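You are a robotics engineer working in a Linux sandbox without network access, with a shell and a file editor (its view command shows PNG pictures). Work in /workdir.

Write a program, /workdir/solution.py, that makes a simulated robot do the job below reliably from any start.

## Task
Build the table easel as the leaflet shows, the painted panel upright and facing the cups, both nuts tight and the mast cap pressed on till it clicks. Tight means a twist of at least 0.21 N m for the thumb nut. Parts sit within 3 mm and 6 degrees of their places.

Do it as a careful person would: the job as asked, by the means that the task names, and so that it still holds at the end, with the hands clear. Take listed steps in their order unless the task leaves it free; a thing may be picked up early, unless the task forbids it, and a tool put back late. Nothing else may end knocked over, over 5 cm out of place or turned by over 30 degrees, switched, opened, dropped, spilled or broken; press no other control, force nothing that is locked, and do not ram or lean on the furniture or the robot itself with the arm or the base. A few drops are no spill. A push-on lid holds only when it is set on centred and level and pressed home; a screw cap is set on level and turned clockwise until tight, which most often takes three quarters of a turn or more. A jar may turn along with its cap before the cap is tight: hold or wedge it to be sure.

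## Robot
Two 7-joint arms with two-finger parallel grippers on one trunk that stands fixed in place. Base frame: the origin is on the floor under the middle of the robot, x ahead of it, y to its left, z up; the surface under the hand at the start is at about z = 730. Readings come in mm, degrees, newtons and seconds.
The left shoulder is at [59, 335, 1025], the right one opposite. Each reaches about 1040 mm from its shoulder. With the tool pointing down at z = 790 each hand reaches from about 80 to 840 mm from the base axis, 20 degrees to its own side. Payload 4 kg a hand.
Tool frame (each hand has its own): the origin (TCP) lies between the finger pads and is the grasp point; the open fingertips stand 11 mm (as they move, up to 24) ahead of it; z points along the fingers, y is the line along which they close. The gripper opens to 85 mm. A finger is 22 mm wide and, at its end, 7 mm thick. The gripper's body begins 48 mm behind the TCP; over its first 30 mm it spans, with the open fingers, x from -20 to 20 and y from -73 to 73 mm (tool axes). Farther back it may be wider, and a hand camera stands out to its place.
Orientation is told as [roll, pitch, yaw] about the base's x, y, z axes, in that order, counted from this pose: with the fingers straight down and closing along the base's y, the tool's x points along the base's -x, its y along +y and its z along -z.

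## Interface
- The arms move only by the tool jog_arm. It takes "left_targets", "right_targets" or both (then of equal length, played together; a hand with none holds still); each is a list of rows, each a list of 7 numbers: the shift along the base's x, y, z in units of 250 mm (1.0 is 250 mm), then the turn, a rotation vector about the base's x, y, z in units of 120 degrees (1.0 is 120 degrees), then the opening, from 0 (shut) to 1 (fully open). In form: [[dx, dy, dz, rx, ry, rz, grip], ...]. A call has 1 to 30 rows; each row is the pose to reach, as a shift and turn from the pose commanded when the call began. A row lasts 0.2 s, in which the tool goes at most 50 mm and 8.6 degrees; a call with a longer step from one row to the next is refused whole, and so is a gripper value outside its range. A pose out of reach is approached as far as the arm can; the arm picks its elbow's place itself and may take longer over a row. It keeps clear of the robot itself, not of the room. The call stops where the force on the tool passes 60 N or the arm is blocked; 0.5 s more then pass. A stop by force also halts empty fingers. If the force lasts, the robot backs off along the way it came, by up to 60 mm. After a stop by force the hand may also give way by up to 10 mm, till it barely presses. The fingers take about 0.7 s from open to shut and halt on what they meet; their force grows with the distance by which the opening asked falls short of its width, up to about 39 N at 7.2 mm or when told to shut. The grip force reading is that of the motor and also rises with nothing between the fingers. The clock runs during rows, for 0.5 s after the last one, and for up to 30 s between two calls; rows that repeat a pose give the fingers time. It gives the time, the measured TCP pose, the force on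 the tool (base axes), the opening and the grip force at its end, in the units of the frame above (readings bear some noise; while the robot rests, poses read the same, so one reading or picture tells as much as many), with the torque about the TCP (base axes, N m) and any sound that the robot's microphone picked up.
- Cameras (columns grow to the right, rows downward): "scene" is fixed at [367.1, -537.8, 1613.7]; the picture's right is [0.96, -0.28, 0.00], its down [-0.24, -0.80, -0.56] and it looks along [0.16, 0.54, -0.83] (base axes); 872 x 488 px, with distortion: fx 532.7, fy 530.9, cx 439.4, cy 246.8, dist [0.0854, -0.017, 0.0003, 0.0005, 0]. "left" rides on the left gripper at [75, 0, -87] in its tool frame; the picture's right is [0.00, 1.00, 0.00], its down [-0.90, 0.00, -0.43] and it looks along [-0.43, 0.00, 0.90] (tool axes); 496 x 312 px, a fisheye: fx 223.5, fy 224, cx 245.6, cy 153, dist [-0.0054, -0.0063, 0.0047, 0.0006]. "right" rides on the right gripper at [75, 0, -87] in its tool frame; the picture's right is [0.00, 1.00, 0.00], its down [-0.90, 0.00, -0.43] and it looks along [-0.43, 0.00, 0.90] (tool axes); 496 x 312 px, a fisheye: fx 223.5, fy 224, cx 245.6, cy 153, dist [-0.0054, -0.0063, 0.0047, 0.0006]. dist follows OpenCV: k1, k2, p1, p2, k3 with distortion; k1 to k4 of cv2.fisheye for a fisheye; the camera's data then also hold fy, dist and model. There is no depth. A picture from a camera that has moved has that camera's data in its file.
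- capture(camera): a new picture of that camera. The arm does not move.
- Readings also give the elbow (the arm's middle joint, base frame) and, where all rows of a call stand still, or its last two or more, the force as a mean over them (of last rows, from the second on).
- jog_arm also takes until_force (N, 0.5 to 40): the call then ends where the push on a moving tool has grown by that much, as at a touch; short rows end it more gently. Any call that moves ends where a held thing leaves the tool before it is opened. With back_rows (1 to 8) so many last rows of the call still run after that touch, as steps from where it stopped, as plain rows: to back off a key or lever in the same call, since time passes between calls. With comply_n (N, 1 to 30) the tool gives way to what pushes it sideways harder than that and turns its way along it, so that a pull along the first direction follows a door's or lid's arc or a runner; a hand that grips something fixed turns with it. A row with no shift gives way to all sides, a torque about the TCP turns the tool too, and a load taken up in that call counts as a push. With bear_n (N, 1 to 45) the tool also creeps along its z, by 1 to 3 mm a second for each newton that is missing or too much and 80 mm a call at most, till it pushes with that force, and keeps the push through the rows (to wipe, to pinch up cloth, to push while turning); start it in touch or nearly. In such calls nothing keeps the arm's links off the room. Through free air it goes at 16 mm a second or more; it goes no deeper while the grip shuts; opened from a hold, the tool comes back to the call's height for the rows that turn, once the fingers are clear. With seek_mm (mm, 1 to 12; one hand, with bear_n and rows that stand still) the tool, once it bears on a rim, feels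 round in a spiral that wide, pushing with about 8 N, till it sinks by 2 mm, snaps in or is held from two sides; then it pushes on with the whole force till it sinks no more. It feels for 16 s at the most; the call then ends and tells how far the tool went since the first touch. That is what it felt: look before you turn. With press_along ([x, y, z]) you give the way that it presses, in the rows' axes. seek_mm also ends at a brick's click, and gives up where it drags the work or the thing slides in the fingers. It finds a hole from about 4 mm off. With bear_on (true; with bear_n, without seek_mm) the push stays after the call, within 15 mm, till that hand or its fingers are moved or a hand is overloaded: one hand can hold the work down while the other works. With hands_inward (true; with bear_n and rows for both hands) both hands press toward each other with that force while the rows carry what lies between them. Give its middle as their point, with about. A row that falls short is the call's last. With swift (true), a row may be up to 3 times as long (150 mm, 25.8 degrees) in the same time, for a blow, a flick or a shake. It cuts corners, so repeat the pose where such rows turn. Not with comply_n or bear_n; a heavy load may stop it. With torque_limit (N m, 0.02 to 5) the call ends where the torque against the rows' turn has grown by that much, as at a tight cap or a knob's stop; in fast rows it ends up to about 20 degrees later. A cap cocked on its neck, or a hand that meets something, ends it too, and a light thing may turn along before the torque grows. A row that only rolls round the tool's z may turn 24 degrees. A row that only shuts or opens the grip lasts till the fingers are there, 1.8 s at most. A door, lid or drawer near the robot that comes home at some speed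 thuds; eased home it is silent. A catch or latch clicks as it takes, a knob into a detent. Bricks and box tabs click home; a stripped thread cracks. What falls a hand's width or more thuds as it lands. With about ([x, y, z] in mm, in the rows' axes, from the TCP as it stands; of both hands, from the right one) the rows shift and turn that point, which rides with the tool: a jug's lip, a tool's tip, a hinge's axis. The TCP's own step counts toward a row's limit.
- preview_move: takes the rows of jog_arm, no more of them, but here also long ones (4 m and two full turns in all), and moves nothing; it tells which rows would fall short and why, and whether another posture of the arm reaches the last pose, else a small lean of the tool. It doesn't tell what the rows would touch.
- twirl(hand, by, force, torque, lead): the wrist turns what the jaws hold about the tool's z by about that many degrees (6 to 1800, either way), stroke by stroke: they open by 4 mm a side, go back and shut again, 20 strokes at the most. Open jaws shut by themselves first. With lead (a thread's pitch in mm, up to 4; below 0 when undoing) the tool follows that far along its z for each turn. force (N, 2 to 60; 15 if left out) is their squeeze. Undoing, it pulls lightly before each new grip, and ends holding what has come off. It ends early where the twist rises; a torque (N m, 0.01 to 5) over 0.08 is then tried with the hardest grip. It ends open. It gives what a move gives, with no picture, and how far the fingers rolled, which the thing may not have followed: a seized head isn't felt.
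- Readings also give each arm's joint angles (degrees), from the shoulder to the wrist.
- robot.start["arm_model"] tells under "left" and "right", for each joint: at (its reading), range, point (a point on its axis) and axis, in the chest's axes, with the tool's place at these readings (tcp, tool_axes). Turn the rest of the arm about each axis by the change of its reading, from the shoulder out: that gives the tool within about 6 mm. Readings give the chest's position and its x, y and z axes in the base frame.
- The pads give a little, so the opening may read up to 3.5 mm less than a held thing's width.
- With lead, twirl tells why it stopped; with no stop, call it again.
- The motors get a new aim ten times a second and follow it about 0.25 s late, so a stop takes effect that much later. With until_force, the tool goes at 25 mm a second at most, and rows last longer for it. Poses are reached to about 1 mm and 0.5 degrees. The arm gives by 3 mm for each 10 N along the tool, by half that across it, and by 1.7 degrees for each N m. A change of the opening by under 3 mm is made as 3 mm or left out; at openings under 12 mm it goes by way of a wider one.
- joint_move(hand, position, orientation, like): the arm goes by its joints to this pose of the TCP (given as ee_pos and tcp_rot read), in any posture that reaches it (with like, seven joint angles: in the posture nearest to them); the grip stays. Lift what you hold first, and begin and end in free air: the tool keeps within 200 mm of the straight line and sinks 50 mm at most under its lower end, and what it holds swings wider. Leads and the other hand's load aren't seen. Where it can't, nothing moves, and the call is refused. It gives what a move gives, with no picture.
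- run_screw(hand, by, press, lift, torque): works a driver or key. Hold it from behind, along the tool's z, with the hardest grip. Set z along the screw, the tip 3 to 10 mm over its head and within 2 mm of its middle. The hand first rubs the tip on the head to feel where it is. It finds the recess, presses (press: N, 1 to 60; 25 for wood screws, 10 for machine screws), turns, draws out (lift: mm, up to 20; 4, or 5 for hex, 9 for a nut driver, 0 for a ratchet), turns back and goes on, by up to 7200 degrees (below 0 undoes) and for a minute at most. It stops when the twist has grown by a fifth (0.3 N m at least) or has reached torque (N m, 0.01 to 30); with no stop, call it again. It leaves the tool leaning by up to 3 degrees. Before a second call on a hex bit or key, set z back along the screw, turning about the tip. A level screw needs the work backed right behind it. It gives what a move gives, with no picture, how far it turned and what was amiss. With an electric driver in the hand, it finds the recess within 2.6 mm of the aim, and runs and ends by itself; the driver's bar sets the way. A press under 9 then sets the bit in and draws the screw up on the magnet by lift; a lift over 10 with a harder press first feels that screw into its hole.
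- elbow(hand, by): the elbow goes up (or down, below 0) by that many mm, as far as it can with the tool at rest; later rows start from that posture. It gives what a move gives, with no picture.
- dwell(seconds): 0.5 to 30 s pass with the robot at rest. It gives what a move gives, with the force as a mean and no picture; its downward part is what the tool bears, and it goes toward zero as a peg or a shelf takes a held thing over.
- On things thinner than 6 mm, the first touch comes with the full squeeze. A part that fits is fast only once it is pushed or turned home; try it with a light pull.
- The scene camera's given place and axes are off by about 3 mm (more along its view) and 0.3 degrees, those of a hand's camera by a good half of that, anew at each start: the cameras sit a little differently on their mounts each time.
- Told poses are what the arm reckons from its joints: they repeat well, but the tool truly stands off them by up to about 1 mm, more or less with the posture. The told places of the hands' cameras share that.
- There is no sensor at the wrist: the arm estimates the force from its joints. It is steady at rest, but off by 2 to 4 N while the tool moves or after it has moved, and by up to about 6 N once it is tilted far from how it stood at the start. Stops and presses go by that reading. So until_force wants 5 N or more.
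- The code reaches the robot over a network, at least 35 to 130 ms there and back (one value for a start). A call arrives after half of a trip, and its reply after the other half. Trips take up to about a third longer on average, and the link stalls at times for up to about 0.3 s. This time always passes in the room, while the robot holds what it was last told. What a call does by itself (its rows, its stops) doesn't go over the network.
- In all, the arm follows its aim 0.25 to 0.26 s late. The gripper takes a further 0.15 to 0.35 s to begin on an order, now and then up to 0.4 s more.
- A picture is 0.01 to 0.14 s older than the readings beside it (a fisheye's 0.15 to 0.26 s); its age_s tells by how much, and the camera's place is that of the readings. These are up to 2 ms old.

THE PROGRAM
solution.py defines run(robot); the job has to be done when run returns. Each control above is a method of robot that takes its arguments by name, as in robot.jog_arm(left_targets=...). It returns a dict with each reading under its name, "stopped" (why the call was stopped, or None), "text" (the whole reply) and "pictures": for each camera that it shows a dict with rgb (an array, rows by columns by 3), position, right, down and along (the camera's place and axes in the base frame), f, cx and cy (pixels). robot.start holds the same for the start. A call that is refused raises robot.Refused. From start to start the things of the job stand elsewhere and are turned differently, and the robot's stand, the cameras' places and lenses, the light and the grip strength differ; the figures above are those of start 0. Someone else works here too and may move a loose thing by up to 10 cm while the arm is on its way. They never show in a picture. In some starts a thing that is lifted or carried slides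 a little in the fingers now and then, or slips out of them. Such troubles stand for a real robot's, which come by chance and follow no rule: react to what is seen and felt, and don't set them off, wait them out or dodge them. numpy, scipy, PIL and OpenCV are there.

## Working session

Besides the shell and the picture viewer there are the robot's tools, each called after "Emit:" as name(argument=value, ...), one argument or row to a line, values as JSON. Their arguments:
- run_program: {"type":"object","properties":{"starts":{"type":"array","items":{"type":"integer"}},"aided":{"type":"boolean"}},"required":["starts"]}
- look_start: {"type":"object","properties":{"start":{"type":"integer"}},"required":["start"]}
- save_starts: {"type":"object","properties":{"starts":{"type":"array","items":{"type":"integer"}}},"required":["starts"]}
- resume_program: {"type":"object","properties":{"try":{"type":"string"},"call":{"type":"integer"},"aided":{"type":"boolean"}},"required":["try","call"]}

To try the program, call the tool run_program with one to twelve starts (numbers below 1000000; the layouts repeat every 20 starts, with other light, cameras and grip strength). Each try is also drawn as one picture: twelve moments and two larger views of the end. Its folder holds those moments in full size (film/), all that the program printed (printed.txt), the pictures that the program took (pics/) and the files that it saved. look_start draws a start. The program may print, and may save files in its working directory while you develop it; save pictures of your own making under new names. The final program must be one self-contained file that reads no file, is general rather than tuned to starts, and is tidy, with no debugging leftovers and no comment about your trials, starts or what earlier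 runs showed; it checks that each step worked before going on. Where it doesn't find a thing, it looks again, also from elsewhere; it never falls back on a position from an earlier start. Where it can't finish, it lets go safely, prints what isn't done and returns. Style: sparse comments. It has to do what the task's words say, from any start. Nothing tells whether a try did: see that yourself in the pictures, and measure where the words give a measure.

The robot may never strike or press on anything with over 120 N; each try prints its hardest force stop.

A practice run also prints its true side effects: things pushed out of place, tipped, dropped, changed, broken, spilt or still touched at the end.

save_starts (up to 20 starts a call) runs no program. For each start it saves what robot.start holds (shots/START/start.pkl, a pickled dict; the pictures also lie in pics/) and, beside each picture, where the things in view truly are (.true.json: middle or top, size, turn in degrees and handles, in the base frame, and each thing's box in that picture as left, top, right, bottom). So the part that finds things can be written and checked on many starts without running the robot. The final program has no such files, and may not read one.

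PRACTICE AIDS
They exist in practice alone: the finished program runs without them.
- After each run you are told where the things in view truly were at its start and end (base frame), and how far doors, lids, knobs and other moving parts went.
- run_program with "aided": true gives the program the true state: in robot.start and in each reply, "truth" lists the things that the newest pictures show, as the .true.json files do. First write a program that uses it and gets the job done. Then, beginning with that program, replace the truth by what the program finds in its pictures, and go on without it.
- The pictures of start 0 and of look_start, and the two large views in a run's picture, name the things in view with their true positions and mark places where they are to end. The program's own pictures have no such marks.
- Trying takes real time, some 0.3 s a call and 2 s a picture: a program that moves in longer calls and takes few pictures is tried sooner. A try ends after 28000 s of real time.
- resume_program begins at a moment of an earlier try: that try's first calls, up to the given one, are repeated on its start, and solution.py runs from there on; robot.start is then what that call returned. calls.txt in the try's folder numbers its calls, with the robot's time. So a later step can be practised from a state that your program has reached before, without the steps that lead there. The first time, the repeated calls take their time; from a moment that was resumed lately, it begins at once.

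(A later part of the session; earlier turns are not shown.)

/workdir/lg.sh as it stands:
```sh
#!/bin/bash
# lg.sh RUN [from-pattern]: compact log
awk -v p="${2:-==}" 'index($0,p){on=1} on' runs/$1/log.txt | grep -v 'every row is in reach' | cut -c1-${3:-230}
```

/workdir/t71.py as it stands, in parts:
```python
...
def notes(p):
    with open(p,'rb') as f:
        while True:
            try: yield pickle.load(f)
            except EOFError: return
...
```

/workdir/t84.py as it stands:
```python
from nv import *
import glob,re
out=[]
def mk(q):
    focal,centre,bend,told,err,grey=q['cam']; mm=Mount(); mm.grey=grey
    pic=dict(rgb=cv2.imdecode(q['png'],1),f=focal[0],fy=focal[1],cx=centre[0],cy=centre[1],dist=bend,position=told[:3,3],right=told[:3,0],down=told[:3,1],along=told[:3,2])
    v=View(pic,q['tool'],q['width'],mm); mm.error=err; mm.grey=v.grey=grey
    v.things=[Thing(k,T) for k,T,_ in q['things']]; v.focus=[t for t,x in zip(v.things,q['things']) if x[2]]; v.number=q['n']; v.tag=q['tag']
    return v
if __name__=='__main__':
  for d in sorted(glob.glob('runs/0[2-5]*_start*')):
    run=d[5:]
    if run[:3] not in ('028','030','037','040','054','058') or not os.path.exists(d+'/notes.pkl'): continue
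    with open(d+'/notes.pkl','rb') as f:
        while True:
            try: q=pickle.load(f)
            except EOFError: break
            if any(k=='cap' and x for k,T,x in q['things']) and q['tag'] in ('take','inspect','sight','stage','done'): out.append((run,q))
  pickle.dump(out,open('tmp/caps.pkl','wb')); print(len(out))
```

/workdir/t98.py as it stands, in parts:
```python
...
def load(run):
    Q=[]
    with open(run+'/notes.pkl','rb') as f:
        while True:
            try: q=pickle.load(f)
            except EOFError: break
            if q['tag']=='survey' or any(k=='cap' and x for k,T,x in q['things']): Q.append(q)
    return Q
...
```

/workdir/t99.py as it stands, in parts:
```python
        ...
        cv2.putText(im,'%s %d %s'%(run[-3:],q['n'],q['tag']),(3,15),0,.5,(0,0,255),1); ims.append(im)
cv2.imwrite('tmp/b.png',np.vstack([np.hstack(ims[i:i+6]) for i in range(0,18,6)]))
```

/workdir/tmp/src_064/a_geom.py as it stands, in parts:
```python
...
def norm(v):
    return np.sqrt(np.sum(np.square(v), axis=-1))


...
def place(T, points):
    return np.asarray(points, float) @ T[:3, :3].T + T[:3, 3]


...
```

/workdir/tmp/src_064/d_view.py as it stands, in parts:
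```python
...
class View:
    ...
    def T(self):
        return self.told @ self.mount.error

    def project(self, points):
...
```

```bash
cd /workdir && bash lg.sh 064_start186 "== ('peg', -1)" 150 | grep -v "unwound\|miss\|grip" | awk '/== \(.mast/{exit} {print}' | cut -c1-140
```

```text
== ('peg', -1) t=216.0 cpu=116 mem=178
plan ('peg', -1) right w15.2 [  0.   0. -12.] c14.4 (z[ 0.3  0.  -1. ] x[-1.  -0.  -0.3] s360) (z[ 0.3 -0.5 -0.8] x[-1.  -0.1 -0.2] s607) [2
226 take #[32] peg m0.64 [-0.6  0.6 -0.1  0.   0.  -0.3]
   height 266 451 603 [ 1.5  0.5 -1.3 -0.  -0.   0. ] -1.6
234 sight #[34] peg m0.71 upright m0.66 hold [ 0.2 -0.2  0.2  0.   0.2  0.1] site [-0.1  0.8 -1.8  0.  -0.1 -0.3]
   height 499 913 1193 [ 1.4  0.6 -1.3 -0.  -0.   0. ] -1.7
235 sight #[35] peg m0.69 upright m0.67 hold [ 0.  -0.  -0.   0.  -0.1  0.1] site [ 0.1  0.  -0.  -0.1  0.  -0.2]
239 probe #[36] peg m0.57 upright m0.63 False depth 11.3/11.0 yield -0.4 [-0.2 -0.2 -0.6]
242 probe #[37] peg m0.63 upright m0.63 False depth 30.4/31.0 yield 0.0 [-2.1 -0.2 -0.3]
   shoved 14.0 False (0.09694407068512695, 0.3028713639697602) [-3.  -0.5 -0.1]
250 done #[38] peg m0.49 [-1.2 -0.   1.1 -0.  -0.2 -0.3]
== ('peg', 1) t=249.8 cpu=118 mem=184
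plan ('peg', 1) right w15.2 [  0.   0. -12.] c14.4 (z[ 0.3  0.  -1. ] x[-1.  -0.  -0.3] s332) (z[ 0.3  0.5 -0.8] x[-1.   0.1 -0.2] s509) [29
252 take #[39] peg m0.56 [-0.7  1.  -0.1  0.   0.1 -0.2]
262 sight #[41] peg m0.64 upright m0.71 hold [ 0.6 -0.2  0.5  0.1  0.4  0.2] site [-0.3  1.7  0.1 -0.1  0.   0. ]
263 sight #[42] peg m0.56 upright m0.62 hold [-0.1 -0.  -0.1  0.  -0.2  0.1] site [ 0.1  0.1  0.2 -0.   0.   0.1]
267 probe #[43] peg m0.40 upright m0.16 False depth 11.7/11.0 yield 0.4 [ 0.7 -0.3  1.6]
269 probe #[44] peg m0.48 upright m0.52 True depth 19.0/31.0 yield 1.3 [ 0.2  0.1 -2.2]
271 probe #[45] peg m0.50 upright m0.18 False depth 27.3/31.0 yield 5.4 [-5.   0.4  3.2]
   moved base -12 282 576 3 [ 3.4  1.   0.   0.   0.  -1.3]
274 sight #[46] peg m0.48 upright m0.68 hold [-0.   0.1 -0.1 -0.1 -0.3 -0.2] site [ 5.4  1.8 -0.  -0.1 -0.1 -1.8]
277 probe #[47] peg m0.39 upright m0.53 False depth 10.4/11.0 yield -0.6 [-0.5  0.5  2.1]
279 probe #[48] peg m0.36 upright m0.38 True depth 13.9/31.0 yield -0.1 [ 0.4  0.  -0.5]
282 probe #[49] peg m0.40 upright m0.10 False depth 30.0/31.0 yield 10.3 [-2.4 -1.3  0. ]
   shown base 120 574
284 no easel #[50] base m0.13
misfit
289 stage #[51] peg m0.57
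296 inspect #[52] peg m0.70
   moved base 29 216 1821 1 [ 5.9  1.1  0.  -0.  -0.  -2.8]
   height 749 1030 1863 [ 2.4 -1.3 -1.3 -0.   0.  -1.2] -1.3
301 review #[53, 54] base m0.69 upright m0.47 upright m0.78 peg m0.52
plan ('peg', 1) right w15.2 [  0.   0. -12.] c14.4 (z[ 0.3  0.  -1. ] x[-1.   0.  -0.3] s320) (z[ 0.3  0.5 -0.8] x[-1.   0.2 -0.2] s520) [29
304 take #[55] peg m0.53 [-0.6 -0.1 -0.1  0.   0.  -0. ]
   slip? 0.32 0.41 [-0.8  1.5 -3.3  0.1  1.   0.1]
312 sight #[57] peg m0.31 upright m0.69 hold [ 0.1 -0.1  0.1  0.  -0.1  0.1] site [-0.2  1.9  1.2 -0.2 -0.1 -0.5]
   slip? 0.60 0.43 [-1.4  1.3 -2.1 -0.  -0.1  0.1]
314 sight #[58] peg m0.32 upright m0.64 hold [-0.   0.  -0.  -0.  -0.1 -0. ] site [ 0.2  0.2  0.1  0.  -0.  -0.4]
318 probe #[59] peg m0.31 upright m0.24 False depth 9.5/11.0 yield 6.9 [-4.  -1.2  1.2]
   slip? 0.58 0.40 [-1.5  1.  -2.1  0.   0.2 -0.1]
   moved base -53 273 577 3 [ 4.4 -0.1  0.   0.   0.  -2.1]
319 sight #[60] peg m0.31 upright m0.66 hold [ 0.2  0.   0.2 -0.   0.2 -0. ] site [ 7.6 -0.2 -0.  -0.2 -0.  -1.6]
323 probe #[61] peg m0.32 upright m0.14 False depth 8.3/11.0 yield 5.6 [-3.4  1.2 -0.2]
   slip? 0.56 0.34 [-1.3  0.9 -1.8  0.   0.2 -0.2]
   moved base -42 258 582 2 [ 3.4  0.5  0.   0.   0.  -1.8]
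325 sight #[62] peg m0.30 upright m0.64 hold [ 0.1  0.1 -0.  -0.  -0.1 -0. ] site [ 6.2  0.   0.   0.1  0.  -1.7]
329 probe #[63] peg m0.29 upright m0.13 False depth 8.4/11.0 yield 3.7 [-2.7 -0.5  0.6]
   slip? 0.64 0.43 [-1.4  0.6 -1.2  0.   0.1 -0.2]
   moved base 95 259 587 12 [ 2.7  0.3  0.   0.   0.  -1.2]
330 sight #[64] peg m0.32 upright m0.66 hold [ 0.1 -0.   0.1  0.   0.2  0.1] site [ 4.5 -0.5 -0.   0.1 -0.  -0.7]
334 probe #[65] peg m0.27 upright m0.23 False depth 8.0/11.0 yield 5.4 [-2.3 -1.4  1.1]
   slip? 0.72 0.36 [-0.9  0.5 -1.3  0.   0.  -0.3]
   moved base 5 288 589 4 [ 3.3  0.7  0.   0.   0.  -1.5]
335 sight #[66] peg m0.29 upright m0.70 hold [ 0.2  0.   0.1  0.  -0.1  0. ] site [ 5.6  0.4 -0.  -0.  -0.  -1.7]
339 probe #[67] peg m0.24 upright m0.05 False depth 11.2/11.0 yield 0.6 [-0.1  0.5 -0.4]
342 probe #[68] peg m0.29 upright m0.17 True depth 25.9/31.0 yield 3.3 [ 0.9 -1.3 -1.2]
   slip? 0.64 0.41 [-0.5  0.7 -1.6  0.   0.2  0. ]
   moved base 292 295 587 21 [ 1.5 -1.   0.   0.   0.  -0.9]
344 sight #[69] peg m0.26 upright m0.71 hold [ 0.1  0.1  0.1 -0.   0.2 -0.1] site [ 2.9 -1.3 -0.  -0.  -0.  -0.9]
misfit
   slip? 0.59 0.25 [-0.7 -0.4 -1.1 -0.  -0.6 -0.4]
349 stage #[70] peg m0.48
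357 inspect #[71] peg m0.70
371 review #[72, 73] base m0.72 upright m0.68 upright m0.72 peg m0.54
plan ('peg', 1) left w15.2 [  0.   0. -12.] c14.4 (z[ 0.3 -0.  -1. ] x[-0.9  0.  -0.3] s578) (z[ 0.1 -0.5 -0.8] x[-1.   0.1 -0.2] s481) [29.
382 take #[74] peg m0.53 [-1.1 -2.  -0.2 -0.  -0.6 -0.3]
391 sight #[76] peg m0.51 upright m0.61 hold [-0.3 -0.1 -0.2  0.   0.1  0.1] site [ 0.5 -0.7  0.2  0.1  0.2  0.1]
393 sight #[77] peg m0.51 upright m0.61 hold [-0.1  0.  -0.2  0.  -0.2  0. ] site [ 0.1 -0.  -0.1  0.   0.   0.1]
397 probe #[78] peg m0.54 upright m0.12 False depth 10.1/11.0 yield 9.6 [-1.4  0.4 -0.4]
   shown base 488 1105
398 sight #[79] peg m0.57 upright m0.25 hold [ 0.1  0.   0.2 -0.   0.3 -0.1] site [ 0.1  1.8 -0.1 -0.2  0.1 -0.8]
402 probe #[80] peg m0.51 upright m0.22 False depth 10.0/11.0 yield 9.8 [-1.8  0.7  1.9]
   shown base 495 1093
404 sight #[81] peg m0.54 upright m0.26 hold [ 0.  0. -0.  0. -0.  0.] site [-0.   0.5 -0.1 -0.   0.   0. ]
408 probe #[82] peg m0.48 upright m0.41 False depth 10.9/11.0 yield 10.3 [-1.7 -1.4  2.4]
   shown base 486 1092
409 sight #[83] peg m0.57 upright m0.26 hold [ 0.   0.   0.1 -0.   0.1 -0. ] site [-0.   0.6  0.  -0.  -0.  -0.4]
413 probe #[84] peg m0.54 upright m0.34 False depth 10.3/11.0 yield 10.3 [-0.6  1.5  0.8]
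   shown base 498 1096
415 sight #[85] peg m0.57 upright m0.34 hold [-0. -0. -0.  0. -0.  0.] site [-0.  -0.1  0.   0.   0.   0.3]
418 probe #[86] peg m0.48 upright m0.42 False depth 11.1/11.0 yield 10.4 [-0.5 -0.1  0.1]
   shown base 494 1095
420 sight #[87] peg m0.58 upright m0.28 hold [ 0. -0.  0.  0. -0.  0.] site [-0.4  0.1 -0.  -0.  -0.   0.3]
misfit
425 stage #[88] peg m0.46
432 inspect #[89] peg m0.61
   moved base 90 735 1979 27 [ 4.6 -1.2  0.   0.  -0.  -2.9]
443 review #[90, 91] base m0.74 upright m0.60 upright m0.74 peg m0.49
plan ('peg', 1) left w15.2 [  0.   0. -12.] c14.4 (z[ 0.1  0.  -1. ] x[-1.   0.  -0.1] s615) (z[ 0.1 -0.5 -0.8] x[-1.   0.1 -0.2] s498) [29.
453 take #[92] peg m0.59 [0.6 0.1 0.1 0.  0.  0.5]
461 sight #[94] peg m0.68 upright m0.51 hold [ 0.  -0.1  0.   0.1 -0.1  0.2] site [ 1.2  0.2  0.2  0.3  0.1 -0.2]
463 sight #[95] peg m0.62 upright m0.53 hold [ 0.   0.1  0.  -0.   0.1 -0.2] site [-0.   0.2 -0.1  0.  -0.  -0.2]
467 probe #[96] peg m0.62 upright m0.11 False depth 9.5/11.0 yield 6.6 [-4.  -0.2  0.6]
   moved base 169 434 1097 7 [ 4.  -0.2  0.  -0.  -0.  -1.7]
468 sight #[97] peg m0.63 upright m0.56 hold [ 0.  -0.   0.   0.   0.1  0. ] site [ 6.6 -1.1  0.1 -0.1  0.  -1. ]
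472 probe #[98] peg m0.58 upright m0.13 False depth 11.6/11.0 yield 4.6 [-0.4 -1.2 -1.6]
474 probe #[99] peg m0.60 upright m0.13 True depth 18.4/31.0 yield 8.4 [1.4 0.5 0.7]
   moved base 143 419 1099 7 [ 4.1  1.1  0.   0.  -0.  -1.8]
476 sight #[100] peg m0.61 upright m0.49 hold [ 0.  -0.  -0.  -0.  -0.1 -0. ] site [ 6.9  0.5 -0.  -0.1  0.  -1.9]
480 probe #[101] peg m0.61 upright m0.18 False depth 9.2/11.0 yield 6.7 [-2.4  0.9 -0.2]
   moved base 177 459 1099 7 [ 4.   0.3  0.  -0.  -0.  -2. ]
482 sight #[102] peg m0.63 upright m0.54 hold [-0.   0.  -0.  -0.  -0.1 -0. ] site [ 7.  -0.8 -0.   0.  -0.  -2. ]
486 probe #[103] peg m0.52 upright m0.43 False depth 10.8/11.0 yield -0.2 [-0.1 -0.2  0.2]
487 probe #[104] peg m0.54 upright m0.54 True depth 14.3/31.0 yield 0.4 [-0.5  0.7 -1.3]
490 probe #[105] peg m0.61 upright m0.40 False depth 30.4/31.0 yield 12.7 [-0.8  2.7  1.8]
   moved base 126 428 1103 1 [ 5.   1.1  0.  -0.   0.  -2.4]
493 sight #[106] peg m0.65 upright m0.52 hold [ 0.1  0.   0.1 -0.   0.3 -0.1] site [ 8.6 -0.2 -0.   0.   0.  -2.4]
497 probe #[107] peg m0.56 upright m0.28 False depth 11.0/11.0 yield 8.5 [-1.4  0.8 -0.7]
   moved base 167 450 1105 6 [ 4.5  0.4  0.  -0.   0.  -2.2]
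498 sight #[108] peg m0.65 upright m0.51 hold [-0.  -0.  -0.1  0.  -0.2  0.1] site [ 7.6 -0.9 -0.   0.  -0.  -2.1]
misfit
504 stage #[109] peg m0.67
510 inspect #[110] peg m0.70
516 review #[111, 112] base m0.79 upright m0.55 upright m0.57 peg m0.39
plan ('peg', 1) left w15.2 [  0.   0. -12.] c14.4 (z[ 0.3  0.  -1. ] x[-1.   0.  -0.3] s592) (z[ 0.  -0.5 -0.8] x[-0.9  0.3 -0.2] s567) [29.
520 take #[113] peg m0.60 [ 0.6 -0.2  0.1 -0.   0.  -0.3]
530 sight #[115] peg m0.70 upright m0.60 hold [-0.2  0.2 -0.1 -0.1 -0.1 -0.2] site [ 0.2 -1.2  0.3  0.   0.2  0.9]
531 sight #[116] peg m0.67 upright m0.60 hold [-0.  -0.  -0.   0.  -0.   0.2] site [ 0.2 -0.  -0.1 -0.   0.  -0. ]
535 probe #[117] peg m0.62 upright m0.53 False depth 10.5/11.0 yield 0.3 [ 0.2  0.7 -1.1]
538 probe #[118] peg m0.61 upright m0.39 False depth 30.9/31.0 yield 0.5 [-1.1 -0.4  0.2]
   shoved 14.0 False (1.1959661611687717, 0.23776007427732251) [-0.2 -0.3 -0.4]
546 done #[119] peg m0.46 [ 0.6 -0.1  0.1  0.   0.1  0. ]
== ('ledge', 0) t=545.8 cpu=139 mem=334
548 pegs #[120] peg m0.28 peg m0.46 [-0.61  0.1   0.79] [0.03802370083243625, -0.34817304383798353]
plan ('ledge', 0) left w50 [-7.  0. 10.] c7.7 (z[-0.   0.1 -1. ] x[0.  1.  0.1] s458) (z[ 0.1  0.1 -1. ] x[0.4 0.9 0.1] s630) [64 64]
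559 not there #[121] ledge m0.14
ledge (0.78, 0.84, 388, 0, 756, 0, True)
571 recover #[122, 123] ledge m0.71
585 pegs #[124] peg m0.24 peg m0.54 [-0.6   0.01  0.8 ] [1.1174665414691938, -0.5565378549886844]
592 again #[125] peg m0.59 0.47776885509908457
plan ('ledge', 0) left w50 [-7.  0. 10.] c7.7 (z[ 0.   0.1 -1. ] x[0.  1.  0.1] s505) (z[ 0.1  0.1 -1. ] x[0.4 0.9 0.1] s631) [64 64]
597 take #[126] ledge m0.75 [ 0.3  0.1 -0.  -0.1  0.2 -0. ]
606 sight #[128] ledge m0.63 upright m0.00 upright m0.75 hold [0.6 0.3 0.3 0.1 0.8 0. ] site [-0.  -0.2  0.   0.   0.   0.2]
608 sight #[129] ledge m0.62 upright m0.00 upright m0.73 hold [0.1 0.  0.1 0.  0.1 0. ] site [-0.2  0.   0.   0.   0.   0.3]
   landed True 1.1 1.0 [-0.4 -0.8 -1.4] [0.2  0.09 0.3 ]
   peck 0.0 -0.1 sunk -0.3 [-0.1 -0.6 -1.5] [0.25 0.16 0.32]
   peck 0.6 0.0 sunk 5.3 [-0.8  0.5  2.2] [ 0.08 -0.04  0.33]
   drawn 3.1 [-0.6  0.5 -3.9] [-0.09  0.14  0.28]
629 angled #[130] ledge m0.58 False [11.09 12.72] [-0.5  0.2 -2.6] [0.   0.12 0.21]
   home False left -0.0 off [-0.2 -0.8 45. ] [-0.3 -0.8 -3.7] [0.19 0.07 0.37]
   moved base 193 362 888 47 [-6.5  1.9 -0.1  0.  -0.   0.3]
   height 251 631 950 [ 4.1 -0.1 -4.7  0.  -0.  -0. ] -4.8
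640 pegs #[131] peg m0.24 peg m0.47 [-0.72  0.06  0.69] [0.4944602173114953, 0.0340492754447127]
   home False left -0.5 off [-0.4 -1.  -0. ] [-0.6 -0.5 -1.8] [0.2  0.2  0.14]
   moved base 173 267 1050 29 [ 3.2 -2.9  0.   0.   0.  -0.6]
652 done #[132] ledge m0.64 [ 3.3 -3.1  4.8 -0.1  0.3 -0.5]
== ('rail', 0) t=652.5 cpu=150 mem=334
plan ('rail', 0) left w26 [ 0.  0. 11.] c5.3 (z[ 0.  0. -1.] x[-1. -0. -0.] s435) (z[-0. -0. -1.] x[-0.4 -0.9  0. ] s664) [40 40]
660 take #[133] rail m0.85 [ 0.1 -0.4 -0.  -0.  -0.  -0.1]
676 sight #[135] rail m0.63 upright m0.00 upright m0.00 hold [0.  0.1 0.  0.1 0.1 0.1] site [ 0.3  0.5  0.   0.   0.  -0.2]
678 sight #[136] rail m0.67 upright m0.38 upright m0.00 hold [ 0.2 -0.   0.1  0.   0.2  0. ] site [ 0.   0.4  0.   0.   0.  -0.1]
   caught -0.6 [-1.4 -0.4  2.8]
   caught -0.5 [-1.2  1.3  3.1]
687 sight #[137] rail m0.70 upright m0.39 upright m0.00 hold [-0.  -0.  -0.1 -0.   0.4 -0. ] site [ 0.4 -0.4 -0.   0.   0.   0.3]
   caught -0.6 [-0.9  0.3  3.9]
   caught -0.7 [-1.   0.4  4.1]
   caught -0.4 [-1.5 -1.2  3.9]
700 sight #[138] rail m0.70 upright m0.39 upright m0.00 hold [-0.1  0.  -0.1  0.   0.4 -0. ] site [0.2 0.  0.  0.  0.  0.1]
   caught -0.7 [-0.6  0.2  4.7]
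   caught -0.9 [0.  0.2 3.8]
   home False left 1.0 off [ 2.6 -0.1 -0. ] [-0.6  0.9  2.2] [-0.07  0.26  0.21]
716 done #[139] rail m0.48 [ 2.8 -0.1  0.  -0.1  0.1 -0.4]
== ('washer', -1) t=716.0 cpu=153 mem=334
plan ('washer', -1) right w22 [0. 0. 2.] c31.6 (z[ 0.1  0.  -1. ] x[-1.  -0.3 -0.1] s329) (z[ 0.1  0.1 -1. ] x[-0.9 -0.5 -0.1] s605) [36 36]
723 take #[140] washer m0.60 [-1.5  1.6 -0.1  0.  -0.   0. ]
732 sight #[142] washer m0.41 upright m0.68 rail m0.74 hold [ 0.1 -0.2  0.1  0.1 -0.2 -0. ] site [4.5 1.8 0.1 0.  0.  0. ]
734 sight #[143] washer m0.43 upright m0.68 rail m0.67 hold [-0.1 -0.  -0.  -0.   0.   0. ] site [-0.2  0.6 -0.1  0.   0.   0. ]
   home False left -0.2 off [ 0.2  0.3 -0. ] [-0.4  2.7  0. ] [-0.58 -0.02  0.19]
742 done #[144] washer m0.59 [ 0.   0.3 -0.1  0.  -0.   0.1]
== ('washer', 1) t=742.0 cpu=156 mem=334
plan ('washer', 1) left w22 [0. 0. 2.] c31.5 (z[ 0.1 -0.  -1. ] x[-1.   0.3 -0.1] s577) (z[ 0.1 -0.1 -1. ] x[-0.9  0.5 -0.1] s636) [31 36]
750 take #[145] washer m0.62 [-0.  -0.3 -0.   0.   0.   0. ]
768 sight #[147] washer m0.26 upright m0.58 rail m0.75 hold [ 0.4  0.2  0.4 -0.  -0.1 -0. ] site [0.8 0.6 0.  0.  0.  0. ]
770 sight #[148] washer m0.12 upright m0.70 rail m0.74 hold [ 0.1  0.1  0.1 -0.   0.   0. ] site [-0.2  0.1 -0.1  0.   0.   0. ]
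   home True left 9.4 off [ 0.7 -0.1 -0. ] [-0.6 -1.  -0.8] [ 0.15 -0.05  0.31]
   home True left 9.5 off [-0.7 -0.4  0. ] [ 0.1  0.4 -0.4] [-0.02  0.1   0.12]
781 sight #[149] washer m0.02 upright m0.67 rail m0.76 hold [-0. -0.  0. -0.  0.  0.] site [ 0.4 -0.5  0.   0.   0.   0. ]
   home True left 9.6 off [ 0.6 -1.5 -0. ] [ 0.3 -0.7 -0.3] [0.23 0.01 0.3 ]
   home True left 9.5 off [ 0.6  1.  -0. ] [-0.6 -1.1 -0.9] [ 0.08 -0.01  0.33]
   home False left -0.7 off [ 1.4 -0.6 -0. ] [ 0.1 -1.  -1.5] [0.27 0.02 0.27]
799 done #[150] washer m0.49 [-0.9  0.4 -0.1 -0.  -0.   0.1]
== ('nut', -1) t=799.1 cpu=159 mem=334
810 inspect #[151] nut m0.79
plan ('nut', -1) right w26.7 [ 0.  0. 11.] c15.0 (z[ 0.1 -0.  -1. ] x[-0.3 -1.  -0. ] s284) (z[ 0.1  0.1 -1. ] x[-0.9 -0.5 -0.1] s613) [41. 
816 take #[152] nut m0.55 [ 1.5  1.8  0.2  0.   0.1 -0.2]
   slip? 0.31 0.30 [ 1.3  0.5  2.8  2.5 -4.6  0. ]
826 sight #[154] nut m0.45 upright m0.48 rail m0.67 washer m0.69 hold [-1.5 -0.1 -1.  -0.  -0.   0. ] site [1.  0.8 0.1 0.  0.  0. ]
   slip? 0.26 0.36 [-0.8 -0.6  1.3  1.9 -3.7 -0. ]
828 sight #[155] nut m0.46 upright m0.69 rail m0.60 washer m0.38 hold [ 0.2 -0.1  0.1  0.  -0.7  0. ] site [ 0.1  0.8 -0.1  0.   0.   0. ]
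   home False left -0.2 off [ 0.4 -0.4 -0. ] [-0.4  1.5  1.4] [-0.55  0.17  0.18]
   turn 90 of 90 False [-0.55  0.17  0.18] [-0.42  0.1   0.3 ] [0.  1.6 1. ] [578.4 -30.6 974.2] 27.2
839 done #[156] nut m0.78 [-0.5 -1.  -0.1  0.   0.1  0.3]
   wrench right 0 300
   turn 300 of 300 False [-0.56  0.03  0.54] [-0.28 -0.28  0.26] [-1.1  1.7 -0.7] [579.3 -34.2 973.8] 27.5
   turn 279 of 279 False [-0.34  0.05  0.11] [-0.26  0.24  0.12] [ 1.   0.2 -1.4] [578.7 -34.2 972.7] 27.2
   turn 279 of 279 False [-0.25  0.07  0.07] [-0.29  0.08  0.04] [-0.1  1.3 -1.4] [578.6 -34.5 971.9] 27.2
   turn 279 of 279 False [-0.34 -0.23  0.11] [-0.31  0.09  0.02] [-0.5  1.7 -2.6] [578.9 -34.7 970.5] 27.2
   turn 279 of 279 False [-0.29  0.08  0.15] [-0.27  0.14  0.26] [-0.3  1.  -2.5] [578.8 -34.1 969.6] 27.2
   turn 300 of 300 False [-0.44  0.1   0.07] [-0.26  0.02  0.18] [0.6 1.2 0.3] [578.6 -34.7 969. ] 27.2
   turn 279 of 279 False [-0.46 -0.05  0.08] [-0.21  0.04  0.19] [ 0.1  1.1 -0.7] [578.8 -34.4 968.2] 27.2
   turn 279 of 279 False [-0.42  0.15  0.24] [-0.55  0.02  0.38] [-0.6  1.7 -0.6] [578.7 -34.2 968. ] 28.2
   STOP stopped in row 2 (right hand): the torque grew by the amount asked; the commanded pose is now the measured one []
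   turn 21 of 300 True [-0.26  0.01  0.07] [-0.1  -0.06  0.19] [ 0.4  0.1 -0.2] [577.7 -34.4 967.8] 27.5
   turn 300 of 300 False [-0.32  0.03  0.26] [-0.68  0.29  0.24] [0.8 2.1 0.1] [578.7 -34.1 967. ] 27.5
   STOP stopped in row 2 (right hand): the torque grew by the amount asked; the commanded pose is now the measured one []
   turn 0 of 279 True [-0.33  0.03 -0.09] [-0.32 -0.1  -0.1 ] [-0.4 -0.3  0.9] [579.4 -35.6 967.1] 27.2
   STOP stopped in row 11 (right hand): the held thing left the tool; the commanded pose is now the measured one []
   turn 279 of 279 False [-0.24  0.24  0.27] [-0.63  0.17  0.16] [0.9 2.8 0.8] [579.  -34.  967.6] 0.0
   turn 300 of 300 False [-0.54  0.25  0.29] [-0.32  0.09  0.09] [-0.2  0.9  0.4] [578.6 -33.8 967.5] 0.0
   twirl ['fingers rolled: 0.0', 'strokes: 0', 'stopped: the jaws are shut, and hold nothing']
   twirl ['fingers rolled: 0.0', 'strokes: 0', 'stopped: the jaws are shut, and hold nothing']
   twirl ['fingers rolled: 0.0', 'strokes: 0', 'stopped: the jaws are shut, and hold nothing']
   twirl ['fingers rolled: 0.0', 'strokes: 0', 'stopped: the jaws are shut, and hold nothing']
   twirl ['fingers rolled: 0.0', 'strokes: 0', 'stopped: the jaws are shut, and hold nothing']
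   twirl ['fingers rolled: 0.0', 'strokes: 0', 'stopped: the jaws are shut, and hold nothing']
   twirl ['fingers rolled: 0.0', 'strokes: 0', 'stopped: the jaws are shut, and hold nothing']
   twirl ['fingers rolled: 0.0', 'strokes: 0', 'stopped: the jaws are shut, and hold nothing']
   twirl ['fingers rolled: 0.0', 'strokes: 0', 'stopped: the jaws are shut, and hold nothing']
   twirl ['fingers rolled: 0.0', 'strokes: 0', 'stopped: the jaws are shut, and hold nothing']
   twirl ['fingers rolled: 0.0', 'strokes: 0', 'stopped: the jaws are shut, and hold nothing']
   twirl ['fingers rolled: 0.0', 'strokes: 0', 'stopped: the jaws are shut, and hold nothing']
1049 tight #[157] nut m0.00 3171.4285714285684
   shown base 167 1551
base 0.61 [481.58  16.02 754.93]
   shown base 674 1403
   moved rail 77 223 646 8 [-3.4 -0.7 -0.   0.5  0.4  0.3]
1068 review #[158, 159] base m0.71 upright m0.17 upright m0.65 peg m0.07 peg m0.00 ledge m0.52 rail m0.56 washer m0.00 washer m0.40 nut m0.5
== ('nut', 1) t=1067.5 cpu=167 mem=334
1084 inspect #[160] nut m0.21
1087 inspect #[160, 161] nut m0.67
plan ('nut', 1) right w26.7 [0.  0.  8.5] c13.2 (z[ 0.1  0.  -1. ] x[-1.  -0.2 -0.1] s297) (z[ 0.1  0.1 -1. ] x[-0.9 -0.5 -0.1] s633) [41. 4
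1093 take #[162] nut m0.72 [ 0.4  0.1  0.   0.  -0.  -0. ]
1102 sight #[164] nut m0.67 upright m0.51 rail m0.66 washer m0.69 hold [ 0.  -0.2 -0.   0.   0.5 -0. ] site [ 0.8 -1.2 -0.   0.   0.   0. ]
1104 sight #[165] nut m0.66 upright m0.56 rail m0.75 washer m0.45 hold [-0.   0.1 -0.  -0.  -0.2  0. ] site [-0.5  0.6 -0.1  0.   0.   0. ]
   home False left 1.0 off [ 0.2 -0.1  0. ] [-0.3  2.5  3. ] [-0.76 -0.01  0.18]
   turn 90 of 90 False [-0.76 -0.01  0.18] [-0.41  0.04  0.06] [-0.5  0.7  3.2] [488.8 113.2 973. ] 27.2
   moved base 227 262 1110 14 [-2.5  0.5  0.   0.   0.  -0.5]
1116 done #[166] nut m0.80 [-0.2  0.2  0.1  0.   0.1 -0.5]
   wrench left 0 300
   turn 300 of 300 False [0.35 0.19 0.19] [0.02 0.08 0.21] [ 0.6 -0.4 -0.3] [489.7 111.1 974.5] 27.5
   turn 257 of 257 False [0.18 0.07 0.2 ] [0.25 0.06 0.12] [-0.7 -2.3 -1.3] [489.7 110.9 973.5] 27.2
   turn 257 of 257 False [0.07 0.19 0.24] [-0.15  0.26  0.19] [ 1.1  1.1 -0.4] [489.7 110.5 973. ] 28.2
   turn 257 of 257 False [0.16 0.11 0.37] [ 0.14 -0.13  0.03] [-0.4 -0.2 -0.4] [489.8 111.  972.1] 27.2
   turn 257 of 257 False [-0.12  0.25  0.23] [ 0.13 -0.03  0.28] [-0.7 -0.9  1.6] [490.  111.1 971.3] 28.2
   turn 257 of 257 False [0.25 0.29 0.24] [0.19 0.1  0.33] [-0.3 -0.7 -0.6] [489.7 111.  969.7] 27.2
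   turn 257 of 257 False [0.16 0.11 0.22] [0.24 0.06 0.25] [-0.8 -2.  -0.2] [489.4 111.  969.4] 28.2
   STOP stopped in row 13 (left hand): the torque grew by the amount asked; the commanded pose is now the measured one []
   turn 257 of 257 True [0.34 0.07 0.21] [0.23 0.09 0.07] [ 0.4 -2.4  0.4] [489.9 110.8 968.9] 27.5
   STOP stopped in row 2 (left hand): the torque grew by the amount asked; the commanded pose is now the measured one []
   turn 0 of 257 True [0.08 0.21 0.33] [0.05 0.29 0.26] [ 0.8  1.  -0.9] [489.4 112.2 968.3] 27.5
   STOP stopped in row 2 (left hand): the torque grew by the amount asked; the commanded pose is now the measured one []
   turn 0 of 257 True [0.05 0.28 0.27] [0.06 0.24 0.04] [ 0.2 -0.4 -0.2] [489.3 111.3 967.4] 27.2
   twirl ['fingers rolled: 1.0', 'strokes: 2', 'stopped: the twist at the wrist rose to the torque asked for']
1258 tight #[167] nut m0.73 2099.999999999998
1263 review #[168, 169] base m0.75 upright m0.68 upright m0.59 peg m0.08 peg m0.02 ledge m0.67 rail m0.57 washer m0.00 washer m0.00 nut m0.3
```

```bash
cd /workdir && grep -h "'ledge'" src/c_parts.py | head -3; sed -n '/ledge.: Shape/,+3p' src/c_parts.py; for d in runs/0{28,30,37,40,54,58,59,60,64}_*; do grep " pegs #" $d/log.txt 2>/dev/null | tail -1 | sed -e "s/.*\[\(.*\), \(.*\)\]$/\1 \2/" | awk -v d=$d '{if($1>1.5||$2>1.5)printf "%s %.1f %.1f\n",d,$1,$2}'; done; bash lg.sh 064_start183 "== ('washer', -1)" 230 | grep -i "review\|moved\|panel\|height\|reseat\|heard\|END" | cut -c1-230; for d in runs/05[489]_* runs/06[04]_*; do grep -h -A2 "  reseat " $d/log.txt | grep -c STOP | sed "s|^|$d |" | grep -v " 0$"; done; bash lg.sh 064_start129 "==" 120 | grep "^==\|misfit\|height\|recover" | cut -c1-90 | awk '/height/{h++;next}{print $0, "h" h+0; h=0}'
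```

```text
    'ledge': Shape('wood', [box((-32, 18), 114, (0, 20)), box((-32, -24), 64, (20, 30))],
    'ledge': (rolled(LEVEL, Y, (0, 15, -15)), rolled(LEVEL, Y, (90, 180, 270)), 360),
KIT = {'panel': 1, 'ledge': 1, 'upright': 2, 'rail': 1, 'mast': 1, 'clamp': 1, 'peg': 3, 'cap': 1, 'nut': 2, 'washer': 2, 'cup': 2}
    'ledge': Shape('wood', [box((-32, 18), 114, (0, 20)), box((-32, -24), 64, (20, 30))],
                   [box((-24, -19), 64, (10, 20))]
                   + [box(10.5, (s * POST - 10.5, s * POST + 10.5), (0, 20)) for s in SIDES]
                   + [box((-32, -10.5), (s * POST - 8.6, s * POST + 8.6), (0, 4)) for s in SIDES]),
runs/028_start80 188.0 0.0
runs/028_start81 192.0 0.0
runs/028_start82 357.0 0.0
runs/028_start83 234.0 0.0
runs/028_start84 223.0 0.0
runs/028_start85 221.0 0.0
runs/028_start86 210.0 0.0
runs/028_start87 231.0 0.0
runs/028_start88 204.0 0.0
runs/028_start89 234.0 0.0
runs/028_start90 283.0 0.0
runs/028_start91 238.0 0.0
runs/030_start100 163.0 0.0
runs/030_start101 161.0 0.0
runs/030_start102 309.0 0.0
runs/030_start103 231.0 0.0
runs/030_start92 269.0 0.0
runs/030_start93 156.0 0.0
runs/030_start94 184.0 0.0
runs/030_start95 151.0 0.0
runs/030_start96 249.0 0.0
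runs/030_start97 168.0 0.0
runs/030_start98 217.0 0.0
runs/030_start99 287.0 0.0
runs/037_start104 260.0 0.0
runs/037_start105 212.0 0.0
runs/037_start106 203.0 0.0
runs/037_start107 156.0 0.0
runs/037_start108 215.0 0.0
runs/037_start109 309.0 0.0
runs/037_start110 365.0 0.0
runs/037_start111 229.0 0.0
runs/037_start112 237.0 0.0
runs/037_start113 158.0 0.0
runs/037_start114 209.0 0.0
runs/037_start115 157.0 0.0
runs/040_start116 262.0 0.0
runs/040_start117 177.0 0.0
runs/040_start118 222.0 0.0
runs/040_start119 282.0 0.0
runs/040_start120 152.0 0.0
runs/040_start121 166.0 0.0
runs/040_start122 297.0 0.0
runs/040_start123 337.0 0.0
runs/040_start124 240.0 0.0
runs/040_start125 268.0 0.0
runs/040_start126 214.0 0.0
runs/040_start127 200.0 0.0
runs/054_start129 -0.2 3.6
runs/064_start183 5.8 6.1
   moved washer 2 14 46 0 [ 1.3 -1.9  0.1  0.1  0.  -0. ]
554 review #[70, 71] base m0.74 upright m0.73 upright m0.56 peg m0.00 peg m0.00 ledge m0.50 rail m0.72 washer m0.00 washer m0.58 nut m0.73
746 review #[79, 80] base m0.69 upright m0.61 upright m0.59 peg m0.00 peg m0.00 ledge m0.48 rail m0.74 washer m0.00 washer m0.00 nut m0.61 nut m0.67
== ('panel', 0) t=834.6 cpu=93 mem=179
plan ('panel', 0) left w4 [  0.  36. 138.] c14.7 (z[ 0.1 -0.3 -1. ] x[ 0.   1.  -0.3] s653) (z[-0.  -0.3 -1. ] x[ 0.   1.  -0.3] s543) [18 18]
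   moved panel 65 175 464 3 [-2.1  1.  -0.2  0.2 -1.4  0.4]
845 take #[94] panel m0.73 [-2.1  1.  -0.2  0.2 -1.4  0.4]
   moved ledge 81 111 234 24 [-3.7 -4.6 -0.2  0.3  0.1  0.2]
864 watch #[96] panel m0.77 ledge m0.40 [ 0.7 -1.4 -0.3 -0.  -0.2  0.3]
   moved ledge 29 112 401 9 [ 4.5  5.  -0.1  0.   0.9 -0.1]
875 sight #[97] panel m0.75 ledge m0.58 hold [-0.2 -0.3 -0.1  0.1  0.   0. ] site [ 4.7  6.5  0.2  0.   0.9 -0.1]
878 sight #[98] panel m0.72 ledge m0.44 hold [ 0.4 -0.1  0.1  0.1  0.1  0.1] site [ 0.8 -0.2  0.1 -0.   0.1  0.1]
888 done #[99] panel m0.59 [ 0.2  0.2 -0.1  0.2  0.7  1.5]
   heard snap
   reseat left [ 0.89 -0.01 -0.45] False [ 1.29 -1.98  0.3 ] [-4.5 -1.3 -0.6]
1003 reseated #[115, 116] peg m0.13
   moved ledge 148 168 655 22 [-0.2 -4.5 -0.1 -0.  -0.8 -0. ]
   moved clamp 312 334 683 21 [ 1.6 -3.9 -0.2 -0.1  0.1 -0.3]
1093 review #[124, 125] base m0.69 upright m0.54 upright m0.24 peg m0.00 peg m0.00 ledge m0.46 rail m0.62 washer m0.00 washer m0.00 nut m0.68 nut m0.39 mast m0.62 peg m0.36 panel m0.59 clamp m0.61 cap m0.69
   height 578 712 1121 [ 1.   0.9 -1.6  0.   0.   0. ] -1.8
1176 faced #[138] panel m0.50 ledge m0.53 [ 2.38  3.08 -0.19]
1204 faced #[140] panel m0.45 ledge m0.52 [-1.75 -0.62  0.22]
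   moved ledge 363 371 752 16 [ 0.4  3.5 -0.1 -0.3  0.4 -0.1]
   moved panel 437 443 851 15 [ 0.8  3.3 -0.3 -0.2 -0.1 -0.1]
   moved clamp 73 107 300 13 [-1.6  5.9 -0.7 -0.2  1.2 -0.1]
1218 review #[141, 142] base m0.56 upright m0.00 upright m0.70 peg m0.00 peg m0.00 ledge m0.49 rail m0.63 washer m0.00 washer m0.00 nut m0.00 nut m0.60 mast m0.00 peg m0.08 panel m0.54 clamp m0.53 cap m0.00 cup m0.39 cup m0.62
END 1230.0 []
runs/054_start132 1
runs/054_start134 1
runs/054_start138 1
runs/058_start160 1
runs/058_start162 1
runs/060_start176 1
runs/060_start180 2
runs/064_start129 2
runs/064_start176 1
runs/064_start183 1
== ('upright', -1) t=123.4 cpu=37 mem=175 h0
== ('upright', 1) t=153.8 cpu=39 mem=176 h2
== ('peg', -1) t=177.7 cpu=41 mem=176 h0
misfit h3
misfit h3
misfit h3
== ('peg', 1) t=361.3 cpu=52 mem=245 h4
misfit h7
== ('ledge', 0) t=468.1 cpu=60 mem=245 h2
== ('rail', 0) t=536.0 cpu=64 mem=245 h3
== ('washer', -1) t=572.2 cpu=68 mem=245 h0
== ('washer', 1) t=600.0 cpu=70 mem=245 h0
623 recover #[121, 122] washer m0.52 h0
== ('nut', -1) t=660.2 cpu=74 mem=245 h0
== ('nut', 1) t=956.7 cpu=81 mem=245 h0
== ('mast', 0) t=1183.3 cpu=88 mem=245 h0
== ('peg', 0) t=1232.2 cpu=92 mem=245 h0
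== ('panel', 0) t=1289.3 cpu=99 mem=245 h0
== ('clamp', 0) t=1332.6 cpu=104 mem=245 h0
== ('cap', 0) t=1380.1 cpu=110 mem=245 h0
== ('cup', -1) t=1467.3 cpu=120 mem=245 h2
1550 recover #[193, 194] cup m0.73 h0
== ('cup', 1) t=1605.8 cpu=134 mem=245 h3
```

```bash
cd /workdir && cat > t102.py <<'E'
from t84 import *
ims=[]; S=300
with open('runs/064_start183/notes.pkl','rb') as f:
    while True:
        try: q=pickle.load(f)
        except EOFError: break
        if q['tag'] in('pegs','review','watch','reseated','faced') and len(ims)<15:
            v=mk(q); c=place(v.things[1].T,[-20,-90 if q['tag']=='reseated' else 0,32]); (x,y),=v.project(c[None]); r=int((45 if q['tag']=='reseated' else 120)*224/norm(c-v.T[:3,3]))
            im=cv2.resize(cv2.getRectSubPix(v.rgb,(2*r,2*r),(float(x),float(y))),(S,S),interpolation=cv2.INTER_CUBIC)[...,::-1].copy(); im=(255*(im/255)**.7).astype(np.uint8)
            cv2.putText(im,'%d %s'%(q['n'],q['tag']),(3,15),0,.5,(0,0,255),1); ims.append(im)
while len(ims)%5: ims.append(ims[0]*0)
cv2.imwrite('tmp/b.png',np.vstack([np.hstack(ims[i:i+5]) for i in range(0,len(ims),5)]))
E
python t102.py
```

```text
(no output)
```

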